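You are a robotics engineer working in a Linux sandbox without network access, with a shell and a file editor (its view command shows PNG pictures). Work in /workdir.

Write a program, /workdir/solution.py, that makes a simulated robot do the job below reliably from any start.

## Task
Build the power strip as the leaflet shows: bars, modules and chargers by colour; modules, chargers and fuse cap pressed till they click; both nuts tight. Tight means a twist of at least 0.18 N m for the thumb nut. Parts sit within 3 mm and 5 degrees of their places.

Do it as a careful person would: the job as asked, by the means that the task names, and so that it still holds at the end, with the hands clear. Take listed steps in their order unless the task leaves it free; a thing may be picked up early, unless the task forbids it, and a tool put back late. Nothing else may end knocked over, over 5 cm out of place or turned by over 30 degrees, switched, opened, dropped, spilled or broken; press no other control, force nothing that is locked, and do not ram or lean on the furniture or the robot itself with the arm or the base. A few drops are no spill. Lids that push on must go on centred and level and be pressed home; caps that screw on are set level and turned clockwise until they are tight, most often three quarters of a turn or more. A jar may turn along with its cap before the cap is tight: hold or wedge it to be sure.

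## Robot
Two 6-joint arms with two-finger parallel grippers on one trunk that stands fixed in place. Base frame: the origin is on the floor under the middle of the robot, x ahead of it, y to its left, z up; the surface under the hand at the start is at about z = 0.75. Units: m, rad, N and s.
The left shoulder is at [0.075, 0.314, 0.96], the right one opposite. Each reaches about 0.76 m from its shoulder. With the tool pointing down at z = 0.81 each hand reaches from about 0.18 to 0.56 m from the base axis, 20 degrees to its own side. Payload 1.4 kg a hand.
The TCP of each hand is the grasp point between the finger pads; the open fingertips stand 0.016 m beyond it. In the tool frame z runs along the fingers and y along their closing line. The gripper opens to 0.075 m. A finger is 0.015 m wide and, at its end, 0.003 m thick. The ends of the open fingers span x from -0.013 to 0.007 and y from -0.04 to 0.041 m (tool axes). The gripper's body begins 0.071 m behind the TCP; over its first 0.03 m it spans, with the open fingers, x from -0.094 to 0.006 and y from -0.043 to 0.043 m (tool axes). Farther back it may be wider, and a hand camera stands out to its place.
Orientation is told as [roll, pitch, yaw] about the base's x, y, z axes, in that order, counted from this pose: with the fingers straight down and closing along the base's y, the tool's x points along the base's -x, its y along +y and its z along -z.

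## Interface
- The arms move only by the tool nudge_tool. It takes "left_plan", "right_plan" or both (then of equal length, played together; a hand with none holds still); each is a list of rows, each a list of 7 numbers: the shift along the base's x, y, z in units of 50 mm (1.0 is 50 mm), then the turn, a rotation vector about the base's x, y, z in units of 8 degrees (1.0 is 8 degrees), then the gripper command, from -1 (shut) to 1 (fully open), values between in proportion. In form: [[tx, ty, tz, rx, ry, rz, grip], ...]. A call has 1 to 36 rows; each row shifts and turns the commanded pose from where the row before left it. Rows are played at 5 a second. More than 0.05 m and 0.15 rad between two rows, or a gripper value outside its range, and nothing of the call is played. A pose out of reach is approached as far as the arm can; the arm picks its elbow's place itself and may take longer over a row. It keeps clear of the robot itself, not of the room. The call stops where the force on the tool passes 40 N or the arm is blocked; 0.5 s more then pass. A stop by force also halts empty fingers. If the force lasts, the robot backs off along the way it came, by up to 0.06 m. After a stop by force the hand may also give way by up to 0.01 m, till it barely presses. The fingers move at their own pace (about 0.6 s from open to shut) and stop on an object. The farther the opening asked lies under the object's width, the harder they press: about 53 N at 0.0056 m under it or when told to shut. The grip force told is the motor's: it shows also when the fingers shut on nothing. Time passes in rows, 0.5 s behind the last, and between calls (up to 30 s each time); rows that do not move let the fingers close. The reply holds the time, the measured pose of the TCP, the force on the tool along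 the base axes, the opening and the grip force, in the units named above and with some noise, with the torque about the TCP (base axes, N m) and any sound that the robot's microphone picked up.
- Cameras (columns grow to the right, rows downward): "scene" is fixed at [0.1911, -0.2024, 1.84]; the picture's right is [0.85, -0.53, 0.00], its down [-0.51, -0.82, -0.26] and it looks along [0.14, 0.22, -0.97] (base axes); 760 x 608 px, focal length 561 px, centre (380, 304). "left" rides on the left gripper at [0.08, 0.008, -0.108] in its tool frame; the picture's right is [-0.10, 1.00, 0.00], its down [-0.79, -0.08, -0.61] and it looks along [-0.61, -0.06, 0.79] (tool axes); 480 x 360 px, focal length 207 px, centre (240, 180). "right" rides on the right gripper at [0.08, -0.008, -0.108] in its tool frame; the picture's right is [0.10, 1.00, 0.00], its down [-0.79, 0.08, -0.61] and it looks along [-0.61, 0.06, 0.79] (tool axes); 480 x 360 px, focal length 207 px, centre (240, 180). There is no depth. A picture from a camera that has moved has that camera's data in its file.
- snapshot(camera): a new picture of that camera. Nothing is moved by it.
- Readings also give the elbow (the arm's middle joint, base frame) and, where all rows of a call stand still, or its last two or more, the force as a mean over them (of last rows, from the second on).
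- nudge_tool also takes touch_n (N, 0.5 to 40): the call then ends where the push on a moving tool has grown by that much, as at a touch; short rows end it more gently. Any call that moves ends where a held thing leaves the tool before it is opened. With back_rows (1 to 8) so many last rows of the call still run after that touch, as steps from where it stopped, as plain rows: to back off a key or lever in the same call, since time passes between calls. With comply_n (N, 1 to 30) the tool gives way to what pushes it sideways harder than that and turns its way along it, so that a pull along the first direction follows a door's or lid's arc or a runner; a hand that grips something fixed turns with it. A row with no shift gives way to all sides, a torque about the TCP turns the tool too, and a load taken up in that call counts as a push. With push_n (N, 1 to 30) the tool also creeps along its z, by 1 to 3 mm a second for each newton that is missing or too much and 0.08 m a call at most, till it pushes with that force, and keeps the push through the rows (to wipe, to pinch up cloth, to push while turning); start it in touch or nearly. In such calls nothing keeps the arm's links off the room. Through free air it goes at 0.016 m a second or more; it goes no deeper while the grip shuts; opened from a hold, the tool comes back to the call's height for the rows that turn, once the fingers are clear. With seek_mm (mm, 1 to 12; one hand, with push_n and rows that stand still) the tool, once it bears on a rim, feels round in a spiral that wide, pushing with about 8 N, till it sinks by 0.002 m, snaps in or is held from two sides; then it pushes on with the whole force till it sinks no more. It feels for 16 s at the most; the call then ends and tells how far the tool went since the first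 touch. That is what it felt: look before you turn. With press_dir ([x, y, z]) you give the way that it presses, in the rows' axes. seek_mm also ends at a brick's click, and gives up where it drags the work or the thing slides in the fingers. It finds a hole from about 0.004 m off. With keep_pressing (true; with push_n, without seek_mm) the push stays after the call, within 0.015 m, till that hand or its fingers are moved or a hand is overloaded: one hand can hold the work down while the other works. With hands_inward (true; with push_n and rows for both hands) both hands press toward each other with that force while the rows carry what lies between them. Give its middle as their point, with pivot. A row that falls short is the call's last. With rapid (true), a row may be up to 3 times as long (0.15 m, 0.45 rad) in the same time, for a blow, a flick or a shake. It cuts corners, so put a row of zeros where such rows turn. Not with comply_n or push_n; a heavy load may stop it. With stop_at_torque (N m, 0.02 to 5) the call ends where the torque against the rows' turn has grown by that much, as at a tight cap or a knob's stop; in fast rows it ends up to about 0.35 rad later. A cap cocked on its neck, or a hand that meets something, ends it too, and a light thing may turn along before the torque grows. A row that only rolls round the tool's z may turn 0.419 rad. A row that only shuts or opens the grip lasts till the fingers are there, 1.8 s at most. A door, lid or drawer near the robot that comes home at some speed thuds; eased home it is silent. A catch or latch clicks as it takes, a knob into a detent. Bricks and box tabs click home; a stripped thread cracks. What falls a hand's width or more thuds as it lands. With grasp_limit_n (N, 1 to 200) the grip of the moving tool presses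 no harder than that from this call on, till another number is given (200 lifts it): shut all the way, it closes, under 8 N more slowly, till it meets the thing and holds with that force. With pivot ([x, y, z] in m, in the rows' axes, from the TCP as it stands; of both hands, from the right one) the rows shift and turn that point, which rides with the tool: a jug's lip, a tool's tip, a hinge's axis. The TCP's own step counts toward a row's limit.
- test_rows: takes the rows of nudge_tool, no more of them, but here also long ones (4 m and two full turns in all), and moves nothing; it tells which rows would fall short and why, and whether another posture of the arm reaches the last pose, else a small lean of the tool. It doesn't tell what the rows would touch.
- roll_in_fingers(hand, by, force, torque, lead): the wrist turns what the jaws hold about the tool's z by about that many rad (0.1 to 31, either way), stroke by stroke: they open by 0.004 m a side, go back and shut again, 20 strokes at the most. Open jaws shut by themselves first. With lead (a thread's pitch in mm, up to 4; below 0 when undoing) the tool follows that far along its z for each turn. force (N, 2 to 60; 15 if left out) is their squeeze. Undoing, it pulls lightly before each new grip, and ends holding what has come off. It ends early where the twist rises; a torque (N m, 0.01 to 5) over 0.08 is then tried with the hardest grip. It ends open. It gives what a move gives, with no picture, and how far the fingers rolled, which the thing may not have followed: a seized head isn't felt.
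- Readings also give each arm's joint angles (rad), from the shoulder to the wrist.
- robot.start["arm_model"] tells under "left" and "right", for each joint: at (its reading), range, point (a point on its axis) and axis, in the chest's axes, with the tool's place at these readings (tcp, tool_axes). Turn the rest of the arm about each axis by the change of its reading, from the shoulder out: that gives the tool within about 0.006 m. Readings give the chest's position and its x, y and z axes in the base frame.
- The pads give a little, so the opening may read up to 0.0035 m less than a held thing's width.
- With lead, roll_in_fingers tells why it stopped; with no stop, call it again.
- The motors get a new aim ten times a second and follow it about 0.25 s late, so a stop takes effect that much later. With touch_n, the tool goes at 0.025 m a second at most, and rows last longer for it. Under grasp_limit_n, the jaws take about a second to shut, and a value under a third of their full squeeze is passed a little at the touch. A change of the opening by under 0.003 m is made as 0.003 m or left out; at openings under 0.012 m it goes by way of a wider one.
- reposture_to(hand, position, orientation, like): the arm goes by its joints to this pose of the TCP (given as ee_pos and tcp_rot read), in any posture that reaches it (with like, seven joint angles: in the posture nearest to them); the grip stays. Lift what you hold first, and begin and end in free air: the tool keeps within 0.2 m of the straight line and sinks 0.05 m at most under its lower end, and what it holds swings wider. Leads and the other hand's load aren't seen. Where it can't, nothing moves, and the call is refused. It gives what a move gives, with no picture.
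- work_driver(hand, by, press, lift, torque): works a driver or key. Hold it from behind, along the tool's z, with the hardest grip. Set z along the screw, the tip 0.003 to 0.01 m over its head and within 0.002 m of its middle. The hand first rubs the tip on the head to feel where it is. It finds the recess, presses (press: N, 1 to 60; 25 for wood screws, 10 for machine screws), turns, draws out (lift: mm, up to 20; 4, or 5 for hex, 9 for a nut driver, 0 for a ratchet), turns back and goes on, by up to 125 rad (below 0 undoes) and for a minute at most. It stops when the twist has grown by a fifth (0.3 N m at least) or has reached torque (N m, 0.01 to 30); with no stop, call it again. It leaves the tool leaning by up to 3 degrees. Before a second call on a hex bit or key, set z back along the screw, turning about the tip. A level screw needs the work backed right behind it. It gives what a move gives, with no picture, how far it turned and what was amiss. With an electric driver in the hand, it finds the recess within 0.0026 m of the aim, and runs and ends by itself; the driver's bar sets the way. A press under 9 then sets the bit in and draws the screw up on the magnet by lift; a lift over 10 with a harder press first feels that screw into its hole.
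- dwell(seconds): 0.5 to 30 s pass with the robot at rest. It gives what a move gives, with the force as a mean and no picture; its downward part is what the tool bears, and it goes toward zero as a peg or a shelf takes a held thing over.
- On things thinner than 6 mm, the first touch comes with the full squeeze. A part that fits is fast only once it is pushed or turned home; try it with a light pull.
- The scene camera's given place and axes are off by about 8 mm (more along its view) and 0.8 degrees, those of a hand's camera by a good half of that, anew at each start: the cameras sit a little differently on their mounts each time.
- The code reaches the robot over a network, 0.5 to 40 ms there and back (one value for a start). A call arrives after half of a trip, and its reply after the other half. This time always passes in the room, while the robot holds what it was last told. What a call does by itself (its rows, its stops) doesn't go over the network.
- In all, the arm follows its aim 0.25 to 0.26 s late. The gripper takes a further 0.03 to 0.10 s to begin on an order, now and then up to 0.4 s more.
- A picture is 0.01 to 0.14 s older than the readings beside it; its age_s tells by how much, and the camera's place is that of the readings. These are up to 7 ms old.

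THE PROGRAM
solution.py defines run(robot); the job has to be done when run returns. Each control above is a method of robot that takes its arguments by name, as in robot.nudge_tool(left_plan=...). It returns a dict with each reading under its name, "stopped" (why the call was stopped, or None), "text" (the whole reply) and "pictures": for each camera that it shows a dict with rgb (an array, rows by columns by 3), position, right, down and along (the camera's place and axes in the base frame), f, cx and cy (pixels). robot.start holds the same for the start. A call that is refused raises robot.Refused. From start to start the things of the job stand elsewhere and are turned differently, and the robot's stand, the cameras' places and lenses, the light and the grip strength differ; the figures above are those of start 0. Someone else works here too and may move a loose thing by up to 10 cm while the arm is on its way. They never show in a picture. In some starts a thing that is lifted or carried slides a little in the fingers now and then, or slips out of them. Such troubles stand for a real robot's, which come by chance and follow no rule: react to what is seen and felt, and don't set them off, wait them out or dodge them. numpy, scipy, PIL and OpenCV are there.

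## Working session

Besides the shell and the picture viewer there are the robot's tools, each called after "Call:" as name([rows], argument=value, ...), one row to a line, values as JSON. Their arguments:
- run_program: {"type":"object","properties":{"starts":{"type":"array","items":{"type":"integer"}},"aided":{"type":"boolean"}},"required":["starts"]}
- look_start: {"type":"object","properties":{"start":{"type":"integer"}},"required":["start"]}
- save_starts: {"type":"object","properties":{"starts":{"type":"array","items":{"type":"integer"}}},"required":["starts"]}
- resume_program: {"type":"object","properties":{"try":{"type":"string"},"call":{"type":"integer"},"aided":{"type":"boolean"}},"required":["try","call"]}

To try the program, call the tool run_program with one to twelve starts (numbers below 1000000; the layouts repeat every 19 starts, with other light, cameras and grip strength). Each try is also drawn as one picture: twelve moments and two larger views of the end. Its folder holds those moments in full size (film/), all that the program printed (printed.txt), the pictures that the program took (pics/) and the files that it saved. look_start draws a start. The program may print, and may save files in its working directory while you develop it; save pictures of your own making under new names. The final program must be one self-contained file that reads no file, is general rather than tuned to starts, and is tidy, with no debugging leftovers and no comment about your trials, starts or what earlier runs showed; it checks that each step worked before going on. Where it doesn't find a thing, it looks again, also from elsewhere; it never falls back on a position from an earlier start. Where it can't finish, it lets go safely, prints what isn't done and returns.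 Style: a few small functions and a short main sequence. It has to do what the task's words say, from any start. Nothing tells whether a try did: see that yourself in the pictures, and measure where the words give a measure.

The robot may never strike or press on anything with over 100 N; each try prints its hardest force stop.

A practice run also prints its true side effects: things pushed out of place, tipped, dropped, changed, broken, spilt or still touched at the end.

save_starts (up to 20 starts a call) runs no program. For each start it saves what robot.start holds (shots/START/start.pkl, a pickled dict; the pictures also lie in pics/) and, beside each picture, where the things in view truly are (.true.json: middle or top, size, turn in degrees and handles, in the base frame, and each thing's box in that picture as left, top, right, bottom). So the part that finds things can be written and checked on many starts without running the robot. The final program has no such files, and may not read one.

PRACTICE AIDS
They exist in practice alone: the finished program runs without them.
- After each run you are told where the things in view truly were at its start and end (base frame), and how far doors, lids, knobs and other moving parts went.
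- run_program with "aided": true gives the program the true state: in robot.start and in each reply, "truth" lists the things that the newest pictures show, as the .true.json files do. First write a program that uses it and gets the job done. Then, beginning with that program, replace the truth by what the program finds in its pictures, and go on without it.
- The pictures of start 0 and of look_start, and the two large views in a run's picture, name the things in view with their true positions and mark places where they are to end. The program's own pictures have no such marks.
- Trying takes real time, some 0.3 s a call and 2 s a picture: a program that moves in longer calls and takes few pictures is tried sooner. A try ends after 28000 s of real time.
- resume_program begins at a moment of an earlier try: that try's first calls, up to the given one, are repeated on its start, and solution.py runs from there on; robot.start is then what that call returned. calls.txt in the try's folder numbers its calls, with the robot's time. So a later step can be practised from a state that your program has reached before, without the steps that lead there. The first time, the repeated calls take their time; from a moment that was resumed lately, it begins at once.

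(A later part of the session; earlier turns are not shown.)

```bash
cd /workdir && sed -n '1,54p;78,183p' src/d_view.py
```

```text
# ---------------------------------------------------------------- pictures

OPPONENT = np.array([[0.33, 0.33, 0.33], [0.7, -0.7, 0], [0.4, 0.4, -0.8]], np.float32)


class View:
    """One picture, in brightness and two colour channels, scaled so that the table is white."""

    def __init__(self, picture, arm=None, postures=None):
        self.arm, self.postures, self.free = arm, postures, None
        self.focal, self.centre = picture["f"], np.array([picture["cx"], picture["cy"]]) - 0.5
        rgb = np.asarray(picture["rgb"], np.float32)
        self.extent = np.array(rgb.shape[1::-1])
        few = rgb[::4, ::4].reshape(-1, 3)
        grey = few[np.ptp(few, axis=1) <= 0.3 * few.max(1) + 5]
        low, high = np.percentile(grey.sum(1), [70, 92])
        white = grey[(grey.sum(1) >= low) & (grey.sum(1) <= high)].mean(0)
        self.image = rgb / np.maximum(white, 40) @ OPPONENT.T

    def pixels(self, points):
        return self.centre + self.focal * points[..., :2] / np.maximum(points[..., 2:], 1e-3)

    def rays(self, pixels):
        return np.c_[(pixels - self.centre) / self.focal, np.ones(len(pixels))]

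    def inside(self, pixels, margin=3):
        return ((pixels >= margin) & (pixels <= self.extent - 1 - margin)).all(-1)

    @lru_cache(8)
    def slopes(self, blur):
        smooth = cv2.GaussianBlur(self.image, (0, 0), blur)
        return [cv2.Scharr(smooth, -1, k, 1 - k, scale=np.hypot(blur, 1.1) * 2.5 / 32) for k in (1, 0)]

    def change(self, pixels, across, blur):
        """Change of colour over an edge at these pixels (samples x places x 2), along each sample's normal."""
        pixels = np.ascontiguousarray(pixels, np.float32)
        return sum(cv2.remap(slope, pixels, None, cv2.INTER_LINEAR) * across[:, k, None, None].astype(np.float32)
                   for k, slope in enumerate(self.slopes(blur)))


def first_hit(view, scene, pixels):
    """Depth and colour that the scene, a list of (shape, pose in the camera's frame), shows at the pixels."""
    depth, colour = np.full(len(pixels), 9.0), np.ones((len(pixels), 3))
    for shape, T in scene:
        corners = apply(T, shape.corners)
        box = view.pixels(corners)
        near = np.flatnonzero(((pixels >= box.min(0)) & (pixels <= box.max(0))).all(1))
        if len(near) and corners[:, 2].max() > 0:
            hit, solid = shape.cast(T, view.rays(pixels[near]))
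            closer = hit < depth[near]
            depth[near[closer]], colour[near[closer]] = hit[closer], shape.colours[solid[closer]]
    return depth, colour


    good = np.flatnonzero(good)[:most]
    return Edges(view, apply(inv(T), points[good]), across[good], contrast[good], keep[good])


class Edges:
    """Edge points of one thing, their normals in a view, and the change of colour expected over each."""

    def __init__(self, view, points, across, contrast, index=None):
        self.view, self.points, self.across, self.plain, self.index = view, points, across, size(contrast) < 0.16, index
        self.gain = np.ones(contrast.shape, np.float32)
        self.gain[:, 0] = np.where(size(contrast[:, 1:]) > 0.14, np.minimum(2 * np.abs(contrast[:, 0]), 0.5), 1)
        self.contrast = np.float32(contrast * self.gain)
        self.weight = np.where(self.plain, 0.4, 1.0)

    def strength(self, pixels, blur):
        """How like its expected edge each point's surroundings are at these pixels; 1 is a clear edge."""
        change = self.view.change(pixels, self.across, blur) * self.gain[:, None]
        along = np.einsum("nkc,nc->nk", change, unit(self.contrast))
        astray = np.sqrt(np.maximum(np.einsum("nkc,nkc->nk", change, change) - along ** 2, 0))
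        coloured = (along - 0.6 * astray) / (0.03 + 0.25 * size(self.contrast)[:, None])
        return np.where(self.plain[:, None], np.abs(change[..., 0]) / 0.09, np.maximum(coloured, 0))

    def scores(self, poses, blur):
        """Share of the edges that the picture bears out, for each of many poses."""
        points = np.einsum("kij,nj->nki", poses[:, :3, :3], self.points, optimize=True) + poses[:, :3, 3]
        return self.weight @ np.tanh(0.6 * self.strength(self.view.pixels(points), blur)) / max(self.weight.sum(), 1e-9)

    def offsets(self, T, reach):
        """Pixels from each point to the nearest fitting edge, its weight, and how a step of T changes them."""
        points = apply(T, self.points)
        steps = np.arange(-reach - 0.5, reach + 0.6, 0.5)
        s = self.strength(self.view.pixels(points)[:, None] + steps[:, None] * self.across[:, None], 0.7)
        peak = (s[:, 1:-1] >= s[:, :-2]) & (s[:, 1:-1] > s[:, 2:]) & (s[:, 1:-1] > 0.45)
        merit = peak * np.tanh(0.6 * s[:, 1:-1]) * np.exp(-0.8 * (steps[1:-1] / reach) ** 2)
        row, best = np.arange(len(s)), merit.argmax(1) + 1
        before, top, after = s[row, best - 1], s[row, best], s[row, best + 1]
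        offset = steps[best] + 0.25 * np.clip((after - before) / np.maximum(2 * top - before - after, 1e-6), -1, 1)
        pull = np.c_[self.across, -(self.across * points[:, :2]).sum(1) / points[:, 2]] * self.view.focal / points[:, 2:]
        slope = np.c_[pull, np.cross(points - T[:3, 3], pull)]
        return offset, self.weight * (merit.max(1) > 0) * np.minimum(top, 1), slope


def best_guess(view, shape, T, spread, others):
    """The best-fitting of many poses drawn around T with this covariance, narrowed down round by round."""
    random, root = np.random.default_rng(1), np.linalg.cholesky(spread + 1e-14 * np.eye(6))
    mean, shrunk, best = np.zeros(6), np.eye(6), T
    for _ in range(7):
        edges = visible_edges(view, shape, best, others, 160)
        if len(edges.points) < 10:
            break
        draws = mean + np.vstack([np.zeros(6), random.normal(size=(700, 6))]) @ shrunk.T
        poses = many_moved(T, draws @ root.T)
        scatter = np.median([size(view.pixels(poses[:, :3, :3] @ p + poses[:, :3, 3]).std(0)) for p in edges.points[:9]])
        scores = edges.scores(poses, float(np.clip(np.round(scatter / 3), 1, 4))) - 0.002 * size(draws) ** 2
        order = np.argsort(-scores)[:30]
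        mean, best = draws[order[0]], poses[order[0]]
        if scatter < 2.5:
            break
        shrunk = np.linalg.cholesky(np.cov(draws[order].T) + 0.05 * shrunk @ shrunk.T)
    return best


def colour_votes(view, shape, T, others):
    """For pixels that should show a shape: the brightness expected there, and whether the colour is like its own."""
    inner = shape.body.min(0) + np.ptp(shape.body, axis=0) * np.random.default_rng(3).uniform(0.15, 0.85, (200, 3))
    pixels = view.pixels(apply(T, inner))
    pixels = pixels[view.inside(pixels)].round()
    depth, solid = shape.cast(T, view.rays(pixels))
    shown = (depth < first_hit(view, others, pixels)[0]) & shape.matt[solid]
    seen, wanted = view.image[tuple(pixels[shown].astype(int).T[::-1])], shape.colours[solid[shown]] @ OPPONENT.T
    tint, hue = seen[:, 1:] / (seen[:, :1] + 0.05), wanted[:, 1:] / (wanted[:, :1] + 0.05)
    nearest = hue * np.clip((tint * hue).sum(1) / (size(hue) ** 2 + 1e-6), 0.35, 1.8)[:, None]
    light = seen[:, 0] / wanted[:, 0]
    return np.c_[wanted[:, 0], (size(tint - nearest) < 0.13 + 0.12 * size(nearest)) & (light > 0.25) & (light < 2.2)]


def colour_fit(votes):
    """From 0.3 to 1: how well the worst of a shape's main colours is borne out."""
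    groups = [votes[votes[:, 0] == light, 1] for light in np.unique(votes[:, 0])]
    return min([1.0] + [0.3 + 1.2 * group.mean() for group in groups if len(group) > max(15, len(votes) / 4)])


def weigh(lines, weight, slope, offset):
    """Least-squares sums for edge points, where each straight line may show a quarter of a pixel off as a whole."""
    rows, members = np.c_[slope, offset], (np.unique(lines)[:, None] == lines) * weight
    sums = members @ rows
    total = rows.T @ (rows * weight[:, None]) - sums.T @ (sums / (members.sum(1, keepdims=True) + 16))
    return total[:6, :6], total[:6, 6]


def fit_shape(view, shape, expected, spread, others):
    """Fits a shape to a view. Gives its pose, the share of edges found, and the evidence as (information, pull)."""
    T, prior = best_guess(view, shape, expected, spread, others), np.linalg.inv(spread + 1e-14 * np.eye(6))
    for reaches in ((3, 2.5), (2, 1.5, 1.5)):
        edges = visible_edges(view, shape, T, others)
        if len(edges.points) < 10:
            return T, 0.0, None
        for reach in reaches:
            offset, weight, slope = edges.offsets(T, reach)
            share = edges.weight @ ((weight > 0) & (np.abs(offset) < 0.9)) / edges.weight.sum()
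            information, pull = weigh(shape.lines[edges.index], 4 * weight / (1 + (3 * offset / reach) ** 2), slope, offset)
            pull += information @ gap(T, expected)
            T = moved(expected, np.linalg.solve(information + prior, pull))
    return T, share, (information, pull)
```

```bash
cd /workdir && wc -l src/*.py
```

```text
  102 src/a_geo.py
   66 src/b_shape.py
  100 src/c_parts.py
  183 src/d_view.py
   71 src/dbg.py
  147 src/e_arm.py
  157 src/f_world.py
   94 src/g_motion.py
  201 src/h_find.py
  183 src/i_plan.py
   99 src/j_survey.py
  445 src/k_skills.py
   50 src/y_job.py
   11 src/z_final.py
   15 src/z_main.py
 1924 total
```

```bash
cd /workdir && cat src/a_geo.py src/b_shape.py src/c_parts.py
```

```text
import time  #D
from contextlib import contextmanager, suppress
from functools import lru_cache
from itertools import product, repeat

import cv2
import numpy as np
from scipy import fft
from scipy.spatial import ConvexHull
from scipy.spatial.transform import Rotation

MM, DEG = 1e-3, np.pi / 180
TABLE = 0.75
X, Y, Z = np.eye(3)


# ---------------------------------------------------------------- poses

def turn(vector):
    return cv2.Rodrigues(np.array(vector, float))[0]


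def turn_vector(matrix):
    return Rotation.from_matrix(matrix).as_rotvec()


def pose(place=(0, 0, 0), axes=np.eye(3)):
    T = np.eye(4)
    T[:3, :3], T[:3, 3] = axes, place
    return T


def turned(axis, degrees):
    return pose(axes=turn(axis * degrees * DEG))


def shifted(x=0.0, y=0.0, z=0.0):
    """A shift given in millimetres."""
    return pose(np.array([x, y, z]) * MM)


def inv(T):
    return pose(-T[:3, :3].T @ T[:3, 3], T[:3, :3].T)


def apply(T, points):
    return points @ T[:3, :3].T + T[:3, 3]


def apply_each(poses, points):
    return points @ poses[:, :3, :3].transpose(0, 2, 1) + poses[:, None, :3, 3]


def moved(T, step):
    """T shifted by step[:3] and turned about its own origin by step[3:], along the parent's axes."""
    return pose(T[:3, 3] + step[:3], turn(step[3:]) @ T[:3, :3] if len(step) > 3 else T[:3, :3])


def many_moved(T, steps):
    poses = np.tile(T, (len(steps), 1, 1))
    poses[:, :3, 3] += steps[:, :3]
    poses[:, :3, :3] = Rotation.from_rotvec(steps[:, 3:]).as_matrix() @ T[:3, :3]
    return poses


def gap(T, origin):
    """The step that moves origin to T."""
    return np.r_[T[:3, 3] - origin[:3, 3], turn_vector(T[:3, :3] @ origin[:3, :3].T)]


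def size(v):
    return np.linalg.norm(v, axis=-1)


def unit(v):
    return v / np.maximum(size(v), 1e-12)[..., None]


def heading(v):
    return np.arctan2(v[1], v[0]) / DEG


def cross_matrix(v):
    return np.array([[0, -v[2], v[1]], [v[2], 0, -v[0]], [-v[1], v[0], 0]])


def carried(origin, place):
    """How a step of a frame at origin moves a frame at place that rides on it."""
    matrix = np.eye(6)
    matrix[:3, 3:] = cross_matrix(origin[:3, 3] - place[:3, 3])
    return matrix


def both(axes):
    return np.kron(np.eye(2), axes)


def doubt(mm, degrees):
    """Standard deviations of a pose."""
    return np.r_[np.ones(3) * mm * MM, np.ones(3) * degrees * DEG]


# ---------------------------------------------------------------- shapes

class Shape:
    """Convex solids, each (corners in mm, colour, edge radius), with sample points on their edges."""

    def __init__(self, solids, spacing=2.0, least=1):
        self.solids = [corners * MM for corners, _, _ in solids]
        self.corners, self.body = np.vstack(self.solids), max(self.solids, key=lambda solid: np.ptp(solid, axis=0).prod())
        self.colours = np.array([COLOURS[colour] for _, colour, _ in solids])
        self.matt = np.array([colour not in ("chrome", "brass", "hole") for _, colour, _ in solids])
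        planes, rows, self.first, offset = [], [], [], 0
        for index, (corners, colour, radius) in enumerate(solids):
            hull = ConvexHull(corners * MM)
            printed = np.ptp(corners, axis=0).min() < 0.15
            self.first.append(sum(map(len, planes)))
            planes.append(np.unique(hull.equations.round(7), axis=0))
            for a, b in {(a, b) for a, near in enumerate(hull.neighbors) for b in near if a < b}:
                na, nb = hull.equations[a, :3], hull.equations[b, :3]
                i, j = np.intersect1d(hull.simplices[a], hull.simplices[b])
                if na @ nb > 0.9999 or colour == "shade" or (colour == "gleam" and corners[i, 0] == corners[j, 0]) or (printed and i < len(corners) / 2):
                    continue
                count = int(max(least, round(size(corners[i] - corners[j]) / spacing)))
                rows += [[offset + i, offset + j, (k + 0.5) / count, index, radius * MM, *na, *nb] for k in range(count)]
            offset += len(corners)
        self.planes = np.vstack(planes).astype(np.float32)
        rows = np.array(rows)
        self.ends, self.part = rows[:, :2].astype(int), rows[:, 2:3]
        start, end = self.corners[self.ends.T]
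        self.points, self.tangents = start + (end - start) * self.part, unit(end - start)
        self.owner, self.radius = rows[:, 3].astype(int), rows[:, 4:5]
        self.faces, self.lines = rows[:, 5:].reshape(-1, 2, 3), self.ends @ [len(self.corners), 1]
        self.low, self.high = self.corners.min(0), self.corners.max(0)

    def cast(self, T, rays):
        """Depth and solid first met by each camera ray, with the shape at T in the camera's frame."""
        normals = self.planes[:, :3] @ T[:3, :3].T.astype(np.float32)
        height = (normals @ T[:3, 3] - self.planes[:, 3]).astype(np.float32)
        slope = normals @ rays.T.astype(np.float32) + np.float32(1e-12)
        depth = height[:, None] / slope
        enter = np.maximum.reduceat(np.where(slope < 0, depth, 0), self.first)
        leave = np.minimum.reduceat(np.where(slope > 0, depth, 9), self.first)
        enter[(enter >= leave) | (enter <= 0)] = 9
        return enter.min(0), enter.argmin(0)


def prism(outline, z0, z1, colour, at=(0, 0), radius=0.0):
    outline = np.array(outline, float) + at
    return np.vstack([np.c_[outline, np.full(len(outline), z)] for z in (z0, z1)]), colour, radius


def oblong(length, width, corner=0.0):
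    signs = np.array([[1, 1], [-1, 1], [-1, -1], [1, -1]])
    angles = np.linspace(0, 90, 4) * DEG if corner else [0]
    return [s * [length / 2 - corner, width / 2 - corner] + corner * np.array([np.cos(a + k * np.pi / 2), np.sin(a + k * np.pi / 2)])
            for k, s in enumerate(signs) for a in angles]


def disc(diameter, sides=16):
    angles = np.arange(sides) * 2 * np.pi / sides
    return np.c_[np.cos(angles), np.sin(angles)] * diameter / 2


def decal(outline, z, colour, at=(0, 0)):
    return prism(outline, z, z + 0.1, colour, at)


COLOURS = {
    "slate": (0.43, 0.44, 0.45), "black": (0.24, 0.24, 0.25), "hole": (0.05, 0.05, 0.05), "grey": (0.60, 0.61, 0.63),
    "silver": (0.95, 0.96, 0.97), "white": (1.05, 1.05, 1.05), "brown": (0.50, 0.33, 0.23), "green": (0.28, 0.60, 0.35),
    "blue": (0.26, 0.43, 0.79), "red": (0.86, 0.29, 0.26), "tan": (0.66, 0.46, 0.29), "brass": (0.64, 0.53, 0.26),
    "orange": (1.06, 0.62, 0.30), "yellow": (0.91, 0.73, 0.22), "chrome": (0.7, 0.7, 0.7), "paper": (0.8, 0.8, 0.76),
    "gleam": (0.58, 0.50, 0.27), "shade": (0.18, 0.18, 0.15)}
BARS = {"brown": -19, "green": 0, "blue": 19}
BAYS = {"black": -125, "grey": -75, "white": -25, "red": 25, "blue": 75, "green": 125}
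CHARGERS = ("white", "red", "blue")
ENDS = (-1, 1)
STUD, STUD_TOP = 172, 69


def chassis_solids():
    solids = [prism(oblong(390, 74), 2, 8, "slate")]
    for end in ENDS:
        solids += [prism(oblong(43.5, 57.5), 8, 28, "black", (end * 168.2, 0)),
                   prism(disc(5.1, 12), 28, STUD_TOP, "chrome", (end * STUD, 0))]
    for colour, y in BARS.items():
        solids.append(decal(oblong(200, 6.2), 8, colour, (0, y)))
        solids += [prism(oblong(12, 3), 8, 19, colour, (end * 135.3, y + side * 3.8)) for end in ENDS for side in ENDS]
    return solids


def bar_solids(colour):
    return [prism(oblong(289, 3), -9, 9, "brass", radius=1), prism(oblong(220, 3.2), -5.4, 5.4, colour)]


def deck_solids():
    solids = [prism(oblong(380, 56, 4), 0, 5, "tan")]
    for end in ENDS:
        solids += [decal(disc(6.2, 12), 5, "hole", (end * STUD, 0)), prism(oblong(299, 2), 5, 9, "tan", (0, end * 23.5)),
                   prism(oblong(2, 45), 5, 9, "tan", (end * 148.5, 0))]
    solids += [prism(oblong(5, 45), 5, 9, "tan", (x, 0)) for x in range(-100, 101, 50)]
    return solids + [decal(oblong(42.5, 42.5), 5, colour, (x, 0)) for colour, x in BAYS.items()]


def module_solids(colour):
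    labels = [decal(oblong(15, 4.4), 28, "grey", (0, 16.1 * end)) for end in ENDS]
    tops = {"black": [prism(disc(13.6), 28, 32, "black"), decal(disc(7.4, 12), 32, "hole"), *labels],
            "grey": [prism(oblong(15.6, 23.7), 28, 30.5, "red")],
            "green": [decal(oblong(4.6, 12.4), 28, "hole", (8 * end, 0)) for end in ENDS]}
    slots = [decal(oblong(7, 2.4), 28, "hole", (0, 6.35 * end)) for end in ENDS]
    body = [prism(oblong(44, 44), 0, 8, colour, radius=0.5), prism(oblong(40, 40, 3), 8, 28, colour, radius=0.5)]
    return body + tops.get(colour, slots)


def plate_solids():
    solids = [prism(oblong(8.7, 41.3), 0, 4, "silver", (x, 0)) for x in range(-100, 101, 50)]
    for end in ENDS:
        outline = [p for p in oblong(380, 58, 4) if p[0] * end > 0] + [(end * 145.65, side * 29) for side in ENDS]
        solids += [prism(outline, 0, 4, "silver"), decal(disc(6.2, 12), 4, "slate", (end * STUD, 0)),
                   prism(oblong(291.3, 8.35), 0, 4, "silver", (0, end * 24.825))]
    return solids


def nut_solids():
    return [prism(disc(28.8, 8), 3.3, 17, "black"), decal(disc(6.2, 12), 17, "hole"), prism(disc(8, 12), 0, 3.3, "brass")]


def charger_solids(colour):
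    blades = [prism(oblong(6.3, 1.5), -16, 0, "chrome", (0, 6.35 * end)) for end in ENDS]
    return [prism(oblong(22, 33, 4), 0, 44, colour, radius=1.5), decal(oblong(5, 12.5), 44, "hole"), *blades]


def holder_solids(length, width, height, holes):
    tabs = [prism(oblong(12, 14), 0, 2, "grey", (end * (length / 2 + 6), 0)) for end in ENDS]
    return [prism(oblong(length, width, 4), 0, height, "grey"), *tabs] + [decal(disc(17), height, "black", (x, 0)) for x in holes]


def finger_solids(side):
    rings = [[(x, side * y, z) for x in xy[:2] for y in xy[2:]] for z, *xy in FINGER_LEVELS]
    return [(np.array(a + b), "black", 0) for a, b in zip(rings, rings[1:])]


# Levels of a finger: z, then x of its far and near edge, then y of its inner and outer face.
FINGER_LEVELS = np.array([(-69, -72, 5, 4, 25.3), (-51.3, -65, 6.9, 3.3, 23.8), (-12.1, -29, 6.5, 0.9, 7.6), (15, -4.2, 6.3, 0.2, 2.7)])
SHAPES = {name: Shape(solids) for name, solids in {
    "chassis": chassis_solids(), "deck": deck_solids(), "face plate": plate_solids(),
    **{colour + " bar": bar_solids(colour) for colour in BARS},
    **{colour + " module": module_solids(colour) for colour in BAYS},
    **{colour + " charger": charger_solids(colour) for colour in CHARGERS},
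    "end block": [prism(oblong(34, 56, 4), 0, 20, "orange", radius=0.7), decal(disc(6.2, 12), 20, "hole")],
    "thumb nut": nut_solids(),
    "fuse": [prism(disc(6, 12), 6, 26, "paper"), prism(disc(6.3, 12), 0, 6, "chrome"), prism(disc(6.3, 12), 26, 32, "chrome")],
    "fuse cap": [prism(disc(20.3, 24), 0, 24, "yellow", radius=0.5)],
    "leaflet foot": [prism(oblong(3, 428), 0, 3, "grey", (x, 0)) for x in (-4, 4)],
    "fuse holder": holder_solids(30, 26, 12, []), "charger holder": holder_solids(174, 40, 20, [-58, 0, 58])}.items()}
SHAPES["leaflet"] = Shape([prism(oblong(200 - x, 422), 1.73 * x, 1.73 * x + 9, "paper", (100 + x / 2, 0)) for x in range(0, 176, 5)], 20)
# Over the dark chassis, a bar shows only by its gleaming edge.
SHADED_BAR = Shape([prism(oblong(289, 3), -9, 9, "shade")] + [prism(oblong(289, 3), 9 * end, 9.1 * end, "gleam") for end in ENDS], 4, 12)
# What is left standing where the deck and the plate lay.
STAND = prism(oblong(236, 80), -12, 4, "grey")[0] * MM
FINGERS = {side: Shape(finger_solids(side)) for side in ENDS}
PALM = Shape([prism(oblong(100, 90), -125, -66, "black", (-44, 0))])
CHEST = Shape([prism(oblong(326, 900), 820, 880, "black")], 20)
FINGER_OUTLINE = np.array([(-44.8, 2.1, -29.1), (-16.7, 0.2, 1.2), (-4.2, 0.2, 15.05), (6.05, 0.33, 15), (6.3, 2.73, 14.95),
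                           (6.5, 7.63, -12.2), (6.9, 23.75, -51.4), (4.1, 25.3, -66.5)]) * MM
```

```bash
cd /workdir && cat src/d_view.py src/e_arm.py
```

```text
# ---------------------------------------------------------------- pictures

OPPONENT = np.array([[0.33, 0.33, 0.33], [0.7, -0.7, 0], [0.4, 0.4, -0.8]], np.float32)


class View:
    """One picture, in brightness and two colour channels, scaled so that the table is white."""

    def __init__(self, picture, arm=None, postures=None):
        self.arm, self.postures, self.free = arm, postures, None
        self.focal, self.centre = picture["f"], np.array([picture["cx"], picture["cy"]]) - 0.5
        rgb = np.asarray(picture["rgb"], np.float32)
        self.extent = np.array(rgb.shape[1::-1])
        few = rgb[::4, ::4].reshape(-1, 3)
        grey = few[np.ptp(few, axis=1) <= 0.3 * few.max(1) + 5]
        low, high = np.percentile(grey.sum(1), [70, 92])
        white = grey[(grey.sum(1) >= low) & (grey.sum(1) <= high)].mean(0)
        self.image = rgb / np.maximum(white, 40) @ OPPONENT.T

    def pixels(self, points):
        return self.centre + self.focal * points[..., :2] / np.maximum(points[..., 2:], 1e-3)

    def rays(self, pixels):
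        return np.c_[(pixels - self.centre) / self.focal, np.ones(len(pixels))]

    def inside(self, pixels, margin=3):
        return ((pixels >= margin) & (pixels <= self.extent - 1 - margin)).all(-1)

    @lru_cache(8)
    def slopes(self, blur):
        smooth = cv2.GaussianBlur(self.image, (0, 0), blur)
        return [cv2.Scharr(smooth, -1, k, 1 - k, scale=np.hypot(blur, 1.1) * 2.5 / 32) for k in (1, 0)]

    def change(self, pixels, across, blur):
        """Change of colour over an edge at these pixels (samples x places x 2), along each sample's normal."""
        pixels = np.ascontiguousarray(pixels, np.float32)
        return sum(cv2.remap(slope, pixels, None, cv2.INTER_LINEAR) * across[:, k, None, None].astype(np.float32)
                   for k, slope in enumerate(self.slopes(blur)))


def first_hit(view, scene, pixels):
    """Depth and colour that the scene, a list of (shape, pose in the camera's frame), shows at the pixels."""
    depth, colour = np.full(len(pixels), 9.0), np.ones((len(pixels), 3))
    for shape, T in scene:
        corners = apply(T, shape.corners)
        box = view.pixels(corners)
        near = np.flatnonzero(((pixels >= box.min(0)) & (pixels <= box.max(0))).all(1))
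        if len(near) and corners[:, 2].max() > 0:
            hit, solid = shape.cast(T, view.rays(pixels[near]))
            closer = hit < depth[near]
            depth[near[closer]], colour[near[closer]] = hit[closer], shape.colours[solid[closer]]
    return depth, colour


def visible_edges(view, shape, T, others=(), most=500):
    """The edge points of a shape at T that nothing hides from the view."""
    points, faces = apply(T, shape.points), shape.faces @ T[:3, :3].T
    facing = np.einsum("nfk,nk->nf", faces, points) < 0
    rim, outward = facing[:, 0] != facing[:, 1], unit(faces.sum(1))
    sharp = (faces[:, 0] * faces[:, 1]).sum(1) < 0.8
    keep = np.flatnonzero((rim | (sharp & facing.all(1))) & (points[:, 2] > 0.02) & view.inside(view.pixels(points)))
    keep = keep[np.argsort(np.random.default_rng(0).random(len(keep)) * points[keep, 2] ** 2)[:3 * most]]
    points, outward, radius = points[keep], outward[keep], shape.radius[keep] * sharp[keep, None]
    side = unit(np.cross(points, shape.tangents[keep] @ T[:3, :3].T))
    side *= np.where((side * outward).sum(1) < 0, -1, 1)[:, None]
    across = unit(side[:, :2])
    probes = view.pixels(points) + np.array([-1.3, -0.25, 0.25, 1.3])[:, None, None] * across
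    depth, colour = first_hit(view, [(shape, T), *others], probes.reshape(-1, 2))
    depth, colour = depth.reshape(4, -1) - points[:, 2], colour.reshape(4, -1, 3)
    slack = np.where(sharp[keep], 1.5, 6) * points[:, 2] / view.focal
    contrast = (colour[2] + colour[3] - colour[0] - colour[1]) / 2 @ OPPONENT.T
    bend = np.abs(depth[0] - depth[1] - depth[2] + depth[3]) + np.abs(depth[1] - depth[2] - (depth[0] - depth[3]) / 5.2)
    own = (colour[1] == shape.colours[shape.owner[keep]]).all(1)
    good = own & (depth[1:3].min(0) > -slack) & (depth.min(0) > -6 * slack) & ((size(contrast) > 0.05) | (bend > 0.4 * slack))
    contrast[(colour[1:3] == COLOURS["chrome"]).all(2).any(0)] = 0
    contrast[(colour[1:3] == COLOURS["brass"]).all(2).any(0), 0] = 0
    points += radius * (np.where(rim[keep, None], side, outward) - 1.41 * outward)
    good = np.flatnonzero(good)[:most]
    return Edges(view, apply(inv(T), points[good]), across[good], contrast[good], keep[good])


class Edges:
    """Edge points of one thing, their normals in a view, and the change of colour expected over each."""

    def __init__(self, view, points, across, contrast, index=None):
        self.view, self.points, self.across, self.plain, self.index = view, points, across, size(contrast) < 0.16, index
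        self.gain = np.ones(contrast.shape, np.float32)
        self.gain[:, 0] = np.where(size(contrast[:, 1:]) > 0.14, np.minimum(2 * np.abs(contrast[:, 0]), 0.5), 1)
        self.contrast = np.float32(contrast * self.gain)
        self.weight = np.where(self.plain, 0.4, 1.0)

    def strength(self, pixels, blur):
        """How like its expected edge each point's surroundings are at these pixels; 1 is a clear edge."""
        change = self.view.change(pixels, self.across, blur) * self.gain[:, None]
        along = np.einsum("nkc,nc->nk", change, unit(self.contrast))
        astray = np.sqrt(np.maximum(np.einsum("nkc,nkc->nk", change, change) - along ** 2, 0))
        coloured = (along - 0.6 * astray) / (0.03 + 0.25 * size(self.contrast)[:, None])
        return np.where(self.plain[:, None], np.abs(change[..., 0]) / 0.09, np.maximum(coloured, 0))

    def scores(self, poses, blur):
        """Share of the edges that the picture bears out, for each of many poses."""
        points = np.einsum("kij,nj->nki", poses[:, :3, :3], self.points, optimize=True) + poses[:, :3, 3]
        return self.weight @ np.tanh(0.6 * self.strength(self.view.pixels(points), blur)) / max(self.weight.sum(), 1e-9)

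    def offsets(self, T, reach):
        """Pixels from each point to the nearest fitting edge, its weight, and how a step of T changes them."""
        points = apply(T, self.points)
        steps = np.arange(-reach - 0.5, reach + 0.6, 0.5)
        s = self.strength(self.view.pixels(points)[:, None] + steps[:, None] * self.across[:, None], 0.7)
        peak = (s[:, 1:-1] >= s[:, :-2]) & (s[:, 1:-1] > s[:, 2:]) & (s[:, 1:-1] > 0.45)
        merit = peak * np.tanh(0.6 * s[:, 1:-1]) * np.exp(-0.8 * (steps[1:-1] / reach) ** 2)
        row, best = np.arange(len(s)), merit.argmax(1) + 1
        before, top, after = s[row, best - 1], s[row, best], s[row, best + 1]
        offset = steps[best] + 0.25 * np.clip((after - before) / np.maximum(2 * top - before - after, 1e-6), -1, 1)
        pull = np.c_[self.across, -(self.across * points[:, :2]).sum(1) / points[:, 2]] * self.view.focal / points[:, 2:]
        slope = np.c_[pull, np.cross(points - T[:3, 3], pull)]
        return offset, self.weight * (merit.max(1) > 0) * np.minimum(top, 1), slope


def best_guess(view, shape, T, spread, others):
    """The best-fitting of many poses drawn around T with this covariance, narrowed down round by round."""
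    random, root = np.random.default_rng(1), np.linalg.cholesky(spread + 1e-14 * np.eye(6))
    mean, shrunk, best = np.zeros(6), np.eye(6), T
    for _ in range(7):
        edges = visible_edges(view, shape, best, others, 160)
        if len(edges.points) < 10:
            break
        draws = mean + np.vstack([np.zeros(6), random.normal(size=(700, 6))]) @ shrunk.T
        poses = many_moved(T, draws @ root.T)
        scatter = np.median([size(view.pixels(poses[:, :3, :3] @ p + poses[:, :3, 3]).std(0)) for p in edges.points[:9]])
        scores = edges.scores(poses, float(np.clip(np.round(scatter / 3), 1, 4))) - 0.002 * size(draws) ** 2
        order = np.argsort(-scores)[:30]
        mean, best = draws[order[0]], poses[order[0]]
        if scatter < 2.5:
            break
        shrunk = np.linalg.cholesky(np.cov(draws[order].T) + 0.05 * shrunk @ shrunk.T)
    return best


def colour_votes(view, shape, T, others):
    """For pixels that should show a shape: the brightness expected there, and whether the colour is like its own."""
    inner = shape.body.min(0) + np.ptp(shape.body, axis=0) * np.random.default_rng(3).uniform(0.15, 0.85, (200, 3))
    pixels = view.pixels(apply(T, inner))
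    pixels = pixels[view.inside(pixels)].round()
    depth, solid = shape.cast(T, view.rays(pixels))
    shown = (depth < first_hit(view, others, pixels)[0]) & shape.matt[solid]
    seen, wanted = view.image[tuple(pixels[shown].astype(int).T[::-1])], shape.colours[solid[shown]] @ OPPONENT.T
    tint, hue = seen[:, 1:] / (seen[:, :1] + 0.05), wanted[:, 1:] / (wanted[:, :1] + 0.05)
    nearest = hue * np.clip((tint * hue).sum(1) / (size(hue) ** 2 + 1e-6), 0.35, 1.8)[:, None]
    light = seen[:, 0] / wanted[:, 0]
    return np.c_[wanted[:, 0], (size(tint - nearest) < 0.13 + 0.12 * size(nearest)) & (light > 0.25) & (light < 2.2)]


def colour_fit(votes):
    """From 0.3 to 1: how well the worst of a shape's main colours is borne out."""
    groups = [votes[votes[:, 0] == light, 1] for light in np.unique(votes[:, 0])]
    return min([1.0] + [0.3 + 1.2 * group.mean() for group in groups if len(group) > max(15, len(votes) / 4)])


def weigh(lines, weight, slope, offset):
    """Least-squares sums for edge points, where each straight line may show a quarter of a pixel off as a whole."""
    rows, members = np.c_[slope, offset], (np.unique(lines)[:, None] == lines) * weight
    sums = members @ rows
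    total = rows.T @ (rows * weight[:, None]) - sums.T @ (sums / (members.sum(1, keepdims=True) + 16))
    return total[:6, :6], total[:6, 6]


def fit_shape(view, shape, expected, spread, others):
    """Fits a shape to a view. Gives its pose, the share of edges found, and the evidence as (information, pull)."""
    T, prior = best_guess(view, shape, expected, spread, others), np.linalg.inv(spread + 1e-14 * np.eye(6))
    for reaches in ((3, 2.5), (2, 1.5, 1.5)):
        edges = visible_edges(view, shape, T, others)
        if len(edges.points) < 10:
            return T, 0.0, None
        for reach in reaches:
            offset, weight, slope = edges.offsets(T, reach)
            share = edges.weight @ ((weight > 0) & (np.abs(offset) < 0.9)) / edges.weight.sum()
            information, pull = weigh(shape.lines[edges.index], 4 * weight / (1 + (3 * offset / reach) ** 2), slope, offset)
            pull += information @ gap(T, expected)
            T = moved(expected, np.linalg.solve(information + prior, pull))
    return T, share, (information, pull)


# ---------------------------------------------------------------- arms

DOWN = pose(axes=np.diag([-1.0, 1.0, -1.0]))
UPPER_ARM, FOREARM, ELBOW_BEND, WRIST = 0.264, np.hypot(0.245, 0.06), np.arctan2(0.06, 0.245), 0.074
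WRIST_TO_TOOL = np.array([0.044, 0, 0.1663])
JOINT_LOW, JOINT_HIGH = np.array([[-2.0, -1.0, 0.45, -1.535, -1.535, -2.059], [2.0, 2.059, 2.75, 1.535, 1.535, 2.059]])
FRICTION, STIFFNESS = np.array([0.13, 0.35, 0.3, 0.25, 0.25, 0.27]) * DEG, np.array([80, 80, 80, 10, 10, 10])
OPEN = 0.075


def forward(side, q):
    """Tool pose for the joint angles, which all count about the base's positive axes when the tool hangs down."""
    elbow, pitch = q[1] + q[2] - ELBOW_BEND, q[1] + q[2] + q[3] - np.pi
    out = 0.02 + UPPER_ARM * np.sin(q[1]) + FOREARM * np.sin(elbow) - WRIST * np.sin(pitch)
    up = UPPER_ARM * np.cos(q[1]) + FOREARM * np.cos(elbow) - WRIST * np.cos(pitch)
    axes = turn(Z * q[0]) @ turn(Y * pitch) @ turn(X * q[4]) @ turn(Z * q[5]) @ DOWN[:3, :3]
    return pose(axes @ WRIST_TO_TOOL + [0.06 + out * np.cos(q[0]), 0.3 * side + out * np.sin(q[0]), 0.96 + up], axes)


def backward(side, T):
    """Joint angles for one or many tool poses; beyond its reach the arm comes out stretched."""
    wrist = T[..., :3, 3] - T[..., :3, :3] @ WRIST_TO_TOOL - [0.06, 0.3 * side, 0.96]
    heading = np.arctan2(wrist[..., 1], wrist[..., 0])
    cos, sin, axes = np.cos(heading)[..., None], np.sin(heading)[..., None], T[..., :3, :3] @ DOWN[:3, :3]
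    ahead, left = cos * axes[..., 0, :] + sin * axes[..., 1, :], cos * axes[..., 1, :] - sin * axes[..., 0, :]
    pitch = np.arctan2(ahead[..., 2], axes[..., 2, 2])
    out, up = size(wrist[..., :2]) - 0.02 + WRIST * np.sin(pitch), wrist[..., 2] + WRIST * np.cos(pitch)
    bend = np.arccos(np.clip((out ** 2 + up ** 2 - UPPER_ARM ** 2 - FOREARM ** 2) / (2 * UPPER_ARM * FOREARM), -1, 0.996))
    shoulder = np.arctan2(out, up) - np.arctan2(FOREARM * np.sin(bend), UPPER_ARM + FOREARM * np.cos(bend))
    return np.stack([heading, shoulder, bend + ELBOW_BEND, pitch - shoulder - bend - ELBOW_BEND + np.pi,
                     np.arcsin(np.clip(-left[..., 2], -1, 1)), np.arctan2(left[..., 0], left[..., 1])], -1)


def joint_room(q):
    return np.minimum(q - JOINT_LOW, JOINT_HIGH - q).min(-1)


def hand_pose(place, yaw=0.0, pitch=0.0, roll=0.0):
    """Fingers down, then pitched so that they point away from the camera's side, then turned; in degrees."""
    return pose(place) @ turned(Z, yaw) @ turned(X, roll) @ turned(Y, -pitch) @ DOWN


class Arm:
    """An arm's readings, and its estimated errors: of its base, joint zeros, sag, play and tool, and a passing rest."""
    ERRORS = np.r_[doubt((3, 5, 6), 0.6), np.array([0.6, 0.8, 0.8, 3.5, 1.5, 1.8, 0.5, 0.5, 0.5, 0.05]) * DEG,
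                   doubt((0.7, 0.7, 2), 0.3), doubt(0.9, 0.2)]

    def __init__(self, name, start):
        self.name, self.side = name, 1 if name == "left" else -1
        self.error, self.play, self.q, self.slot = np.zeros(len(self.ERRORS)), 0.0, np.zeros(6), None
        self.read(start)
        picture = start["pictures"][name]
        axes = Rotation.from_matrix(np.c_[picture["right"], picture["down"], picture["along"]]).as_matrix()
        self.mount = inv(self.reading) @ pose(picture["position"], axes)
        self.aim, self.trim, self.opening, self.held, self.held_width = self.reading, np.zeros(6), OPEN, None, 0.0

    def read(self, reply):
        axes = Rotation.from_euler("xyz", reply[self.name + "_tcp_rot"]).as_matrix()
        self.reading = pose(reply[self.name + "_ee_pos"], axes) @ DOWN
        q = backward(self.side, self.reading)
        self.play, self.q = np.clip(self.play + (q[0] - self.q[0]) / (0.15 * DEG), -1, 1), q
        self.width = reply[self.name + "_gripper_width"]
        self.force = np.array(reply.get(self.name + "_mean force", reply[self.name + "_ft_force"]))
        self.torque = np.array(reply[self.name + "_ft_torque"])

    def bent(self, q, e):
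        """How far the joints truly stand from their readings."""
        q1, q2, q3, q4 = np.moveaxis(q[..., 1:5], -1, 0)
        return e[6:12] + np.stack(np.broadcast_arrays(-(0.12 * DEG + e[15]) * self.play, DEG + e[12] * (np.sin(q1) - 0.7), 0,
                                                      (0.7 * DEG + e[13]) * np.sin(q1 + q2 + q3), -(0.9 * DEG + e[14]) * np.sin(q4), 0), -1)

    def base(self, e):
        foot = pose([0.06, 0.3 * self.side, 0.92])
        return moved(foot, np.r_[0, 0, 0, e[3:6] - Y * 1.2 * DEG]) @ inv(foot)

    def shift(self, q, e, sense):
        """The shift that offsets most of the wrist's error; it fades as the elbow straightens."""
        full = e[:3] + X * 0.21 * e[9]
        out = full[0] * np.cos(q[..., 0]) + full[1] * np.sin(q[..., 0])
        most = 0.017 * (q[..., 2] - ELBOW_BEND - sense * np.sign(out) * 4 * DEG)
        return full * np.clip(most / (np.abs(out) + 1e-9), 0, 1)[..., None]

    def where(self, q=None, error=None):
        """Where the tool truly is at these joint readings."""
        q, e = self.q if q is None else q, self.error if error is None else error
        T = self.base(e) @ forward(self.side, q + self.bent(q, e)) @ moved(np.eye(4), e[16:22])
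        return moved(T, e[22:] + np.r_[self.shift(q, e, 1), 0, 0, 0])

    def joints_for(self, poses):
        """The joint readings at which the tool truly has this pose, or each of these."""
        e, poses = self.error, np.array(poses)
        poses[..., :3, 3] -= e[22:25]
        poses[..., :3, :3] = turn(-e[25:]) @ poses[..., :3, :3]
        poses = inv(self.base(e)) @ poses @ inv(moved(np.eye(4), e[16:22]))
        poses[..., :3, 3] -= self.shift(backward(self.side, poses), e, -1)
        q = backward(self.side, poses)
        return q - self.bent(q - self.bent(q, e), e)

    def strain(self, wrench):
        """How far the soft joints must be aimed ahead for the tool to exert this force and torque."""
        return np.array([gap(forward(self.side, self.q + 1e-5 * e), forward(self.side, self.q)) for e in np.eye(6)]) / 1e-5 @ wrench / STIFFNESS

    def felt_aim(self):
        """Where the motors aim, to judge by their upright effort; the rest is mostly friction."""
        return forward(self.side, self.q - self.strain(np.r_[self.force * Z, self.torque * Z]))

    def slopes(self, count):
        slopes, here = np.zeros((6, count)), self.where()
        nudged = np.array([self.where(error=self.error + 1e-5 * e) for e in np.eye(len(self.error))])
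        spins = nudged[:, :3, :3] @ here[:3, :3].T
        slopes[:, self.slot] = np.c_[nudged[:, :3, 3] - here[:3, 3], spins[:, [2, 0, 1], [1, 2, 0]]].T / 1e-5
        return slopes

    def absorb(self, step):
        self.error = self.error + step

    def hand(self):
        """The gripper's shapes in the tool's frame."""
        return [(PALM, np.eye(4))] + [(FINGERS[side], pose(Y * side * self.width / 2)) for side in ENDS]


def finger_edges(view, width, mount):
    counts = (size(np.diff(FINGER_OUTLINE, axis=0)) / MM).astype(int) + 2
    pairs = list(zip(FINGER_OUTLINE, FINGER_OUTLINE[1:], counts))
    points = np.vstack([a + (b - a) * (np.arange(n)[:, None] + 0.5) / n for a, b, n in pairs]) + Y * width / 2
    tangents = np.vstack([np.tile(b - a, (n, 1)) for a, b, n in pairs])
    points, tangents = np.vstack([points, points * [1, -1, 1]]), np.vstack([-tangents, tangents * [1, -1, 1]])
    across = unit(np.cross(apply(inv(mount), points), tangents @ mount[:3, :3])[:, :2])
    return Edges(view, points, across, np.tile([0.5, 0, 0], (len(points), 1)))


def fit_mount(shots, told):
    """The camera's true place on the hand, from pictures of the fingers at several openings, and how well it fits."""
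    spread = doubt(6, 0.5)
    draws = np.random.default_rng(2).normal(size=(4000, 6)) * doubt(6, 0.01)
    poses = np.linalg.inv(many_moved(told, draws))
    mount = inv(poses[np.argmax(sum(finger_edges(view, width, told).scores(poses, 3.0) for view, width in shots))])
    for reach in (6, 5, 4, 3, 2, 2, 1.5, 1.5):
        found = [finger_edges(view, width, mount).offsets(inv(mount), reach) for view, width in shots]
        offset, weight, slope = map(np.concatenate, zip(*found))
        slope = -slope @ both(mount[:3, :3].T) @ carried(mount, np.eye(4))
        weight = 3 * weight / (1 + (3 * offset / reach) ** 2)
        mount = moved(mount, np.linalg.solve(slope.T @ (slope * weight[:, None]) + np.diag(spread ** -2),
                                             slope.T @ (weight * offset) + gap(told, mount) / spread ** 2))
    return mount, np.mean((weight > 0) & (np.abs(offset) < 0.8))
```

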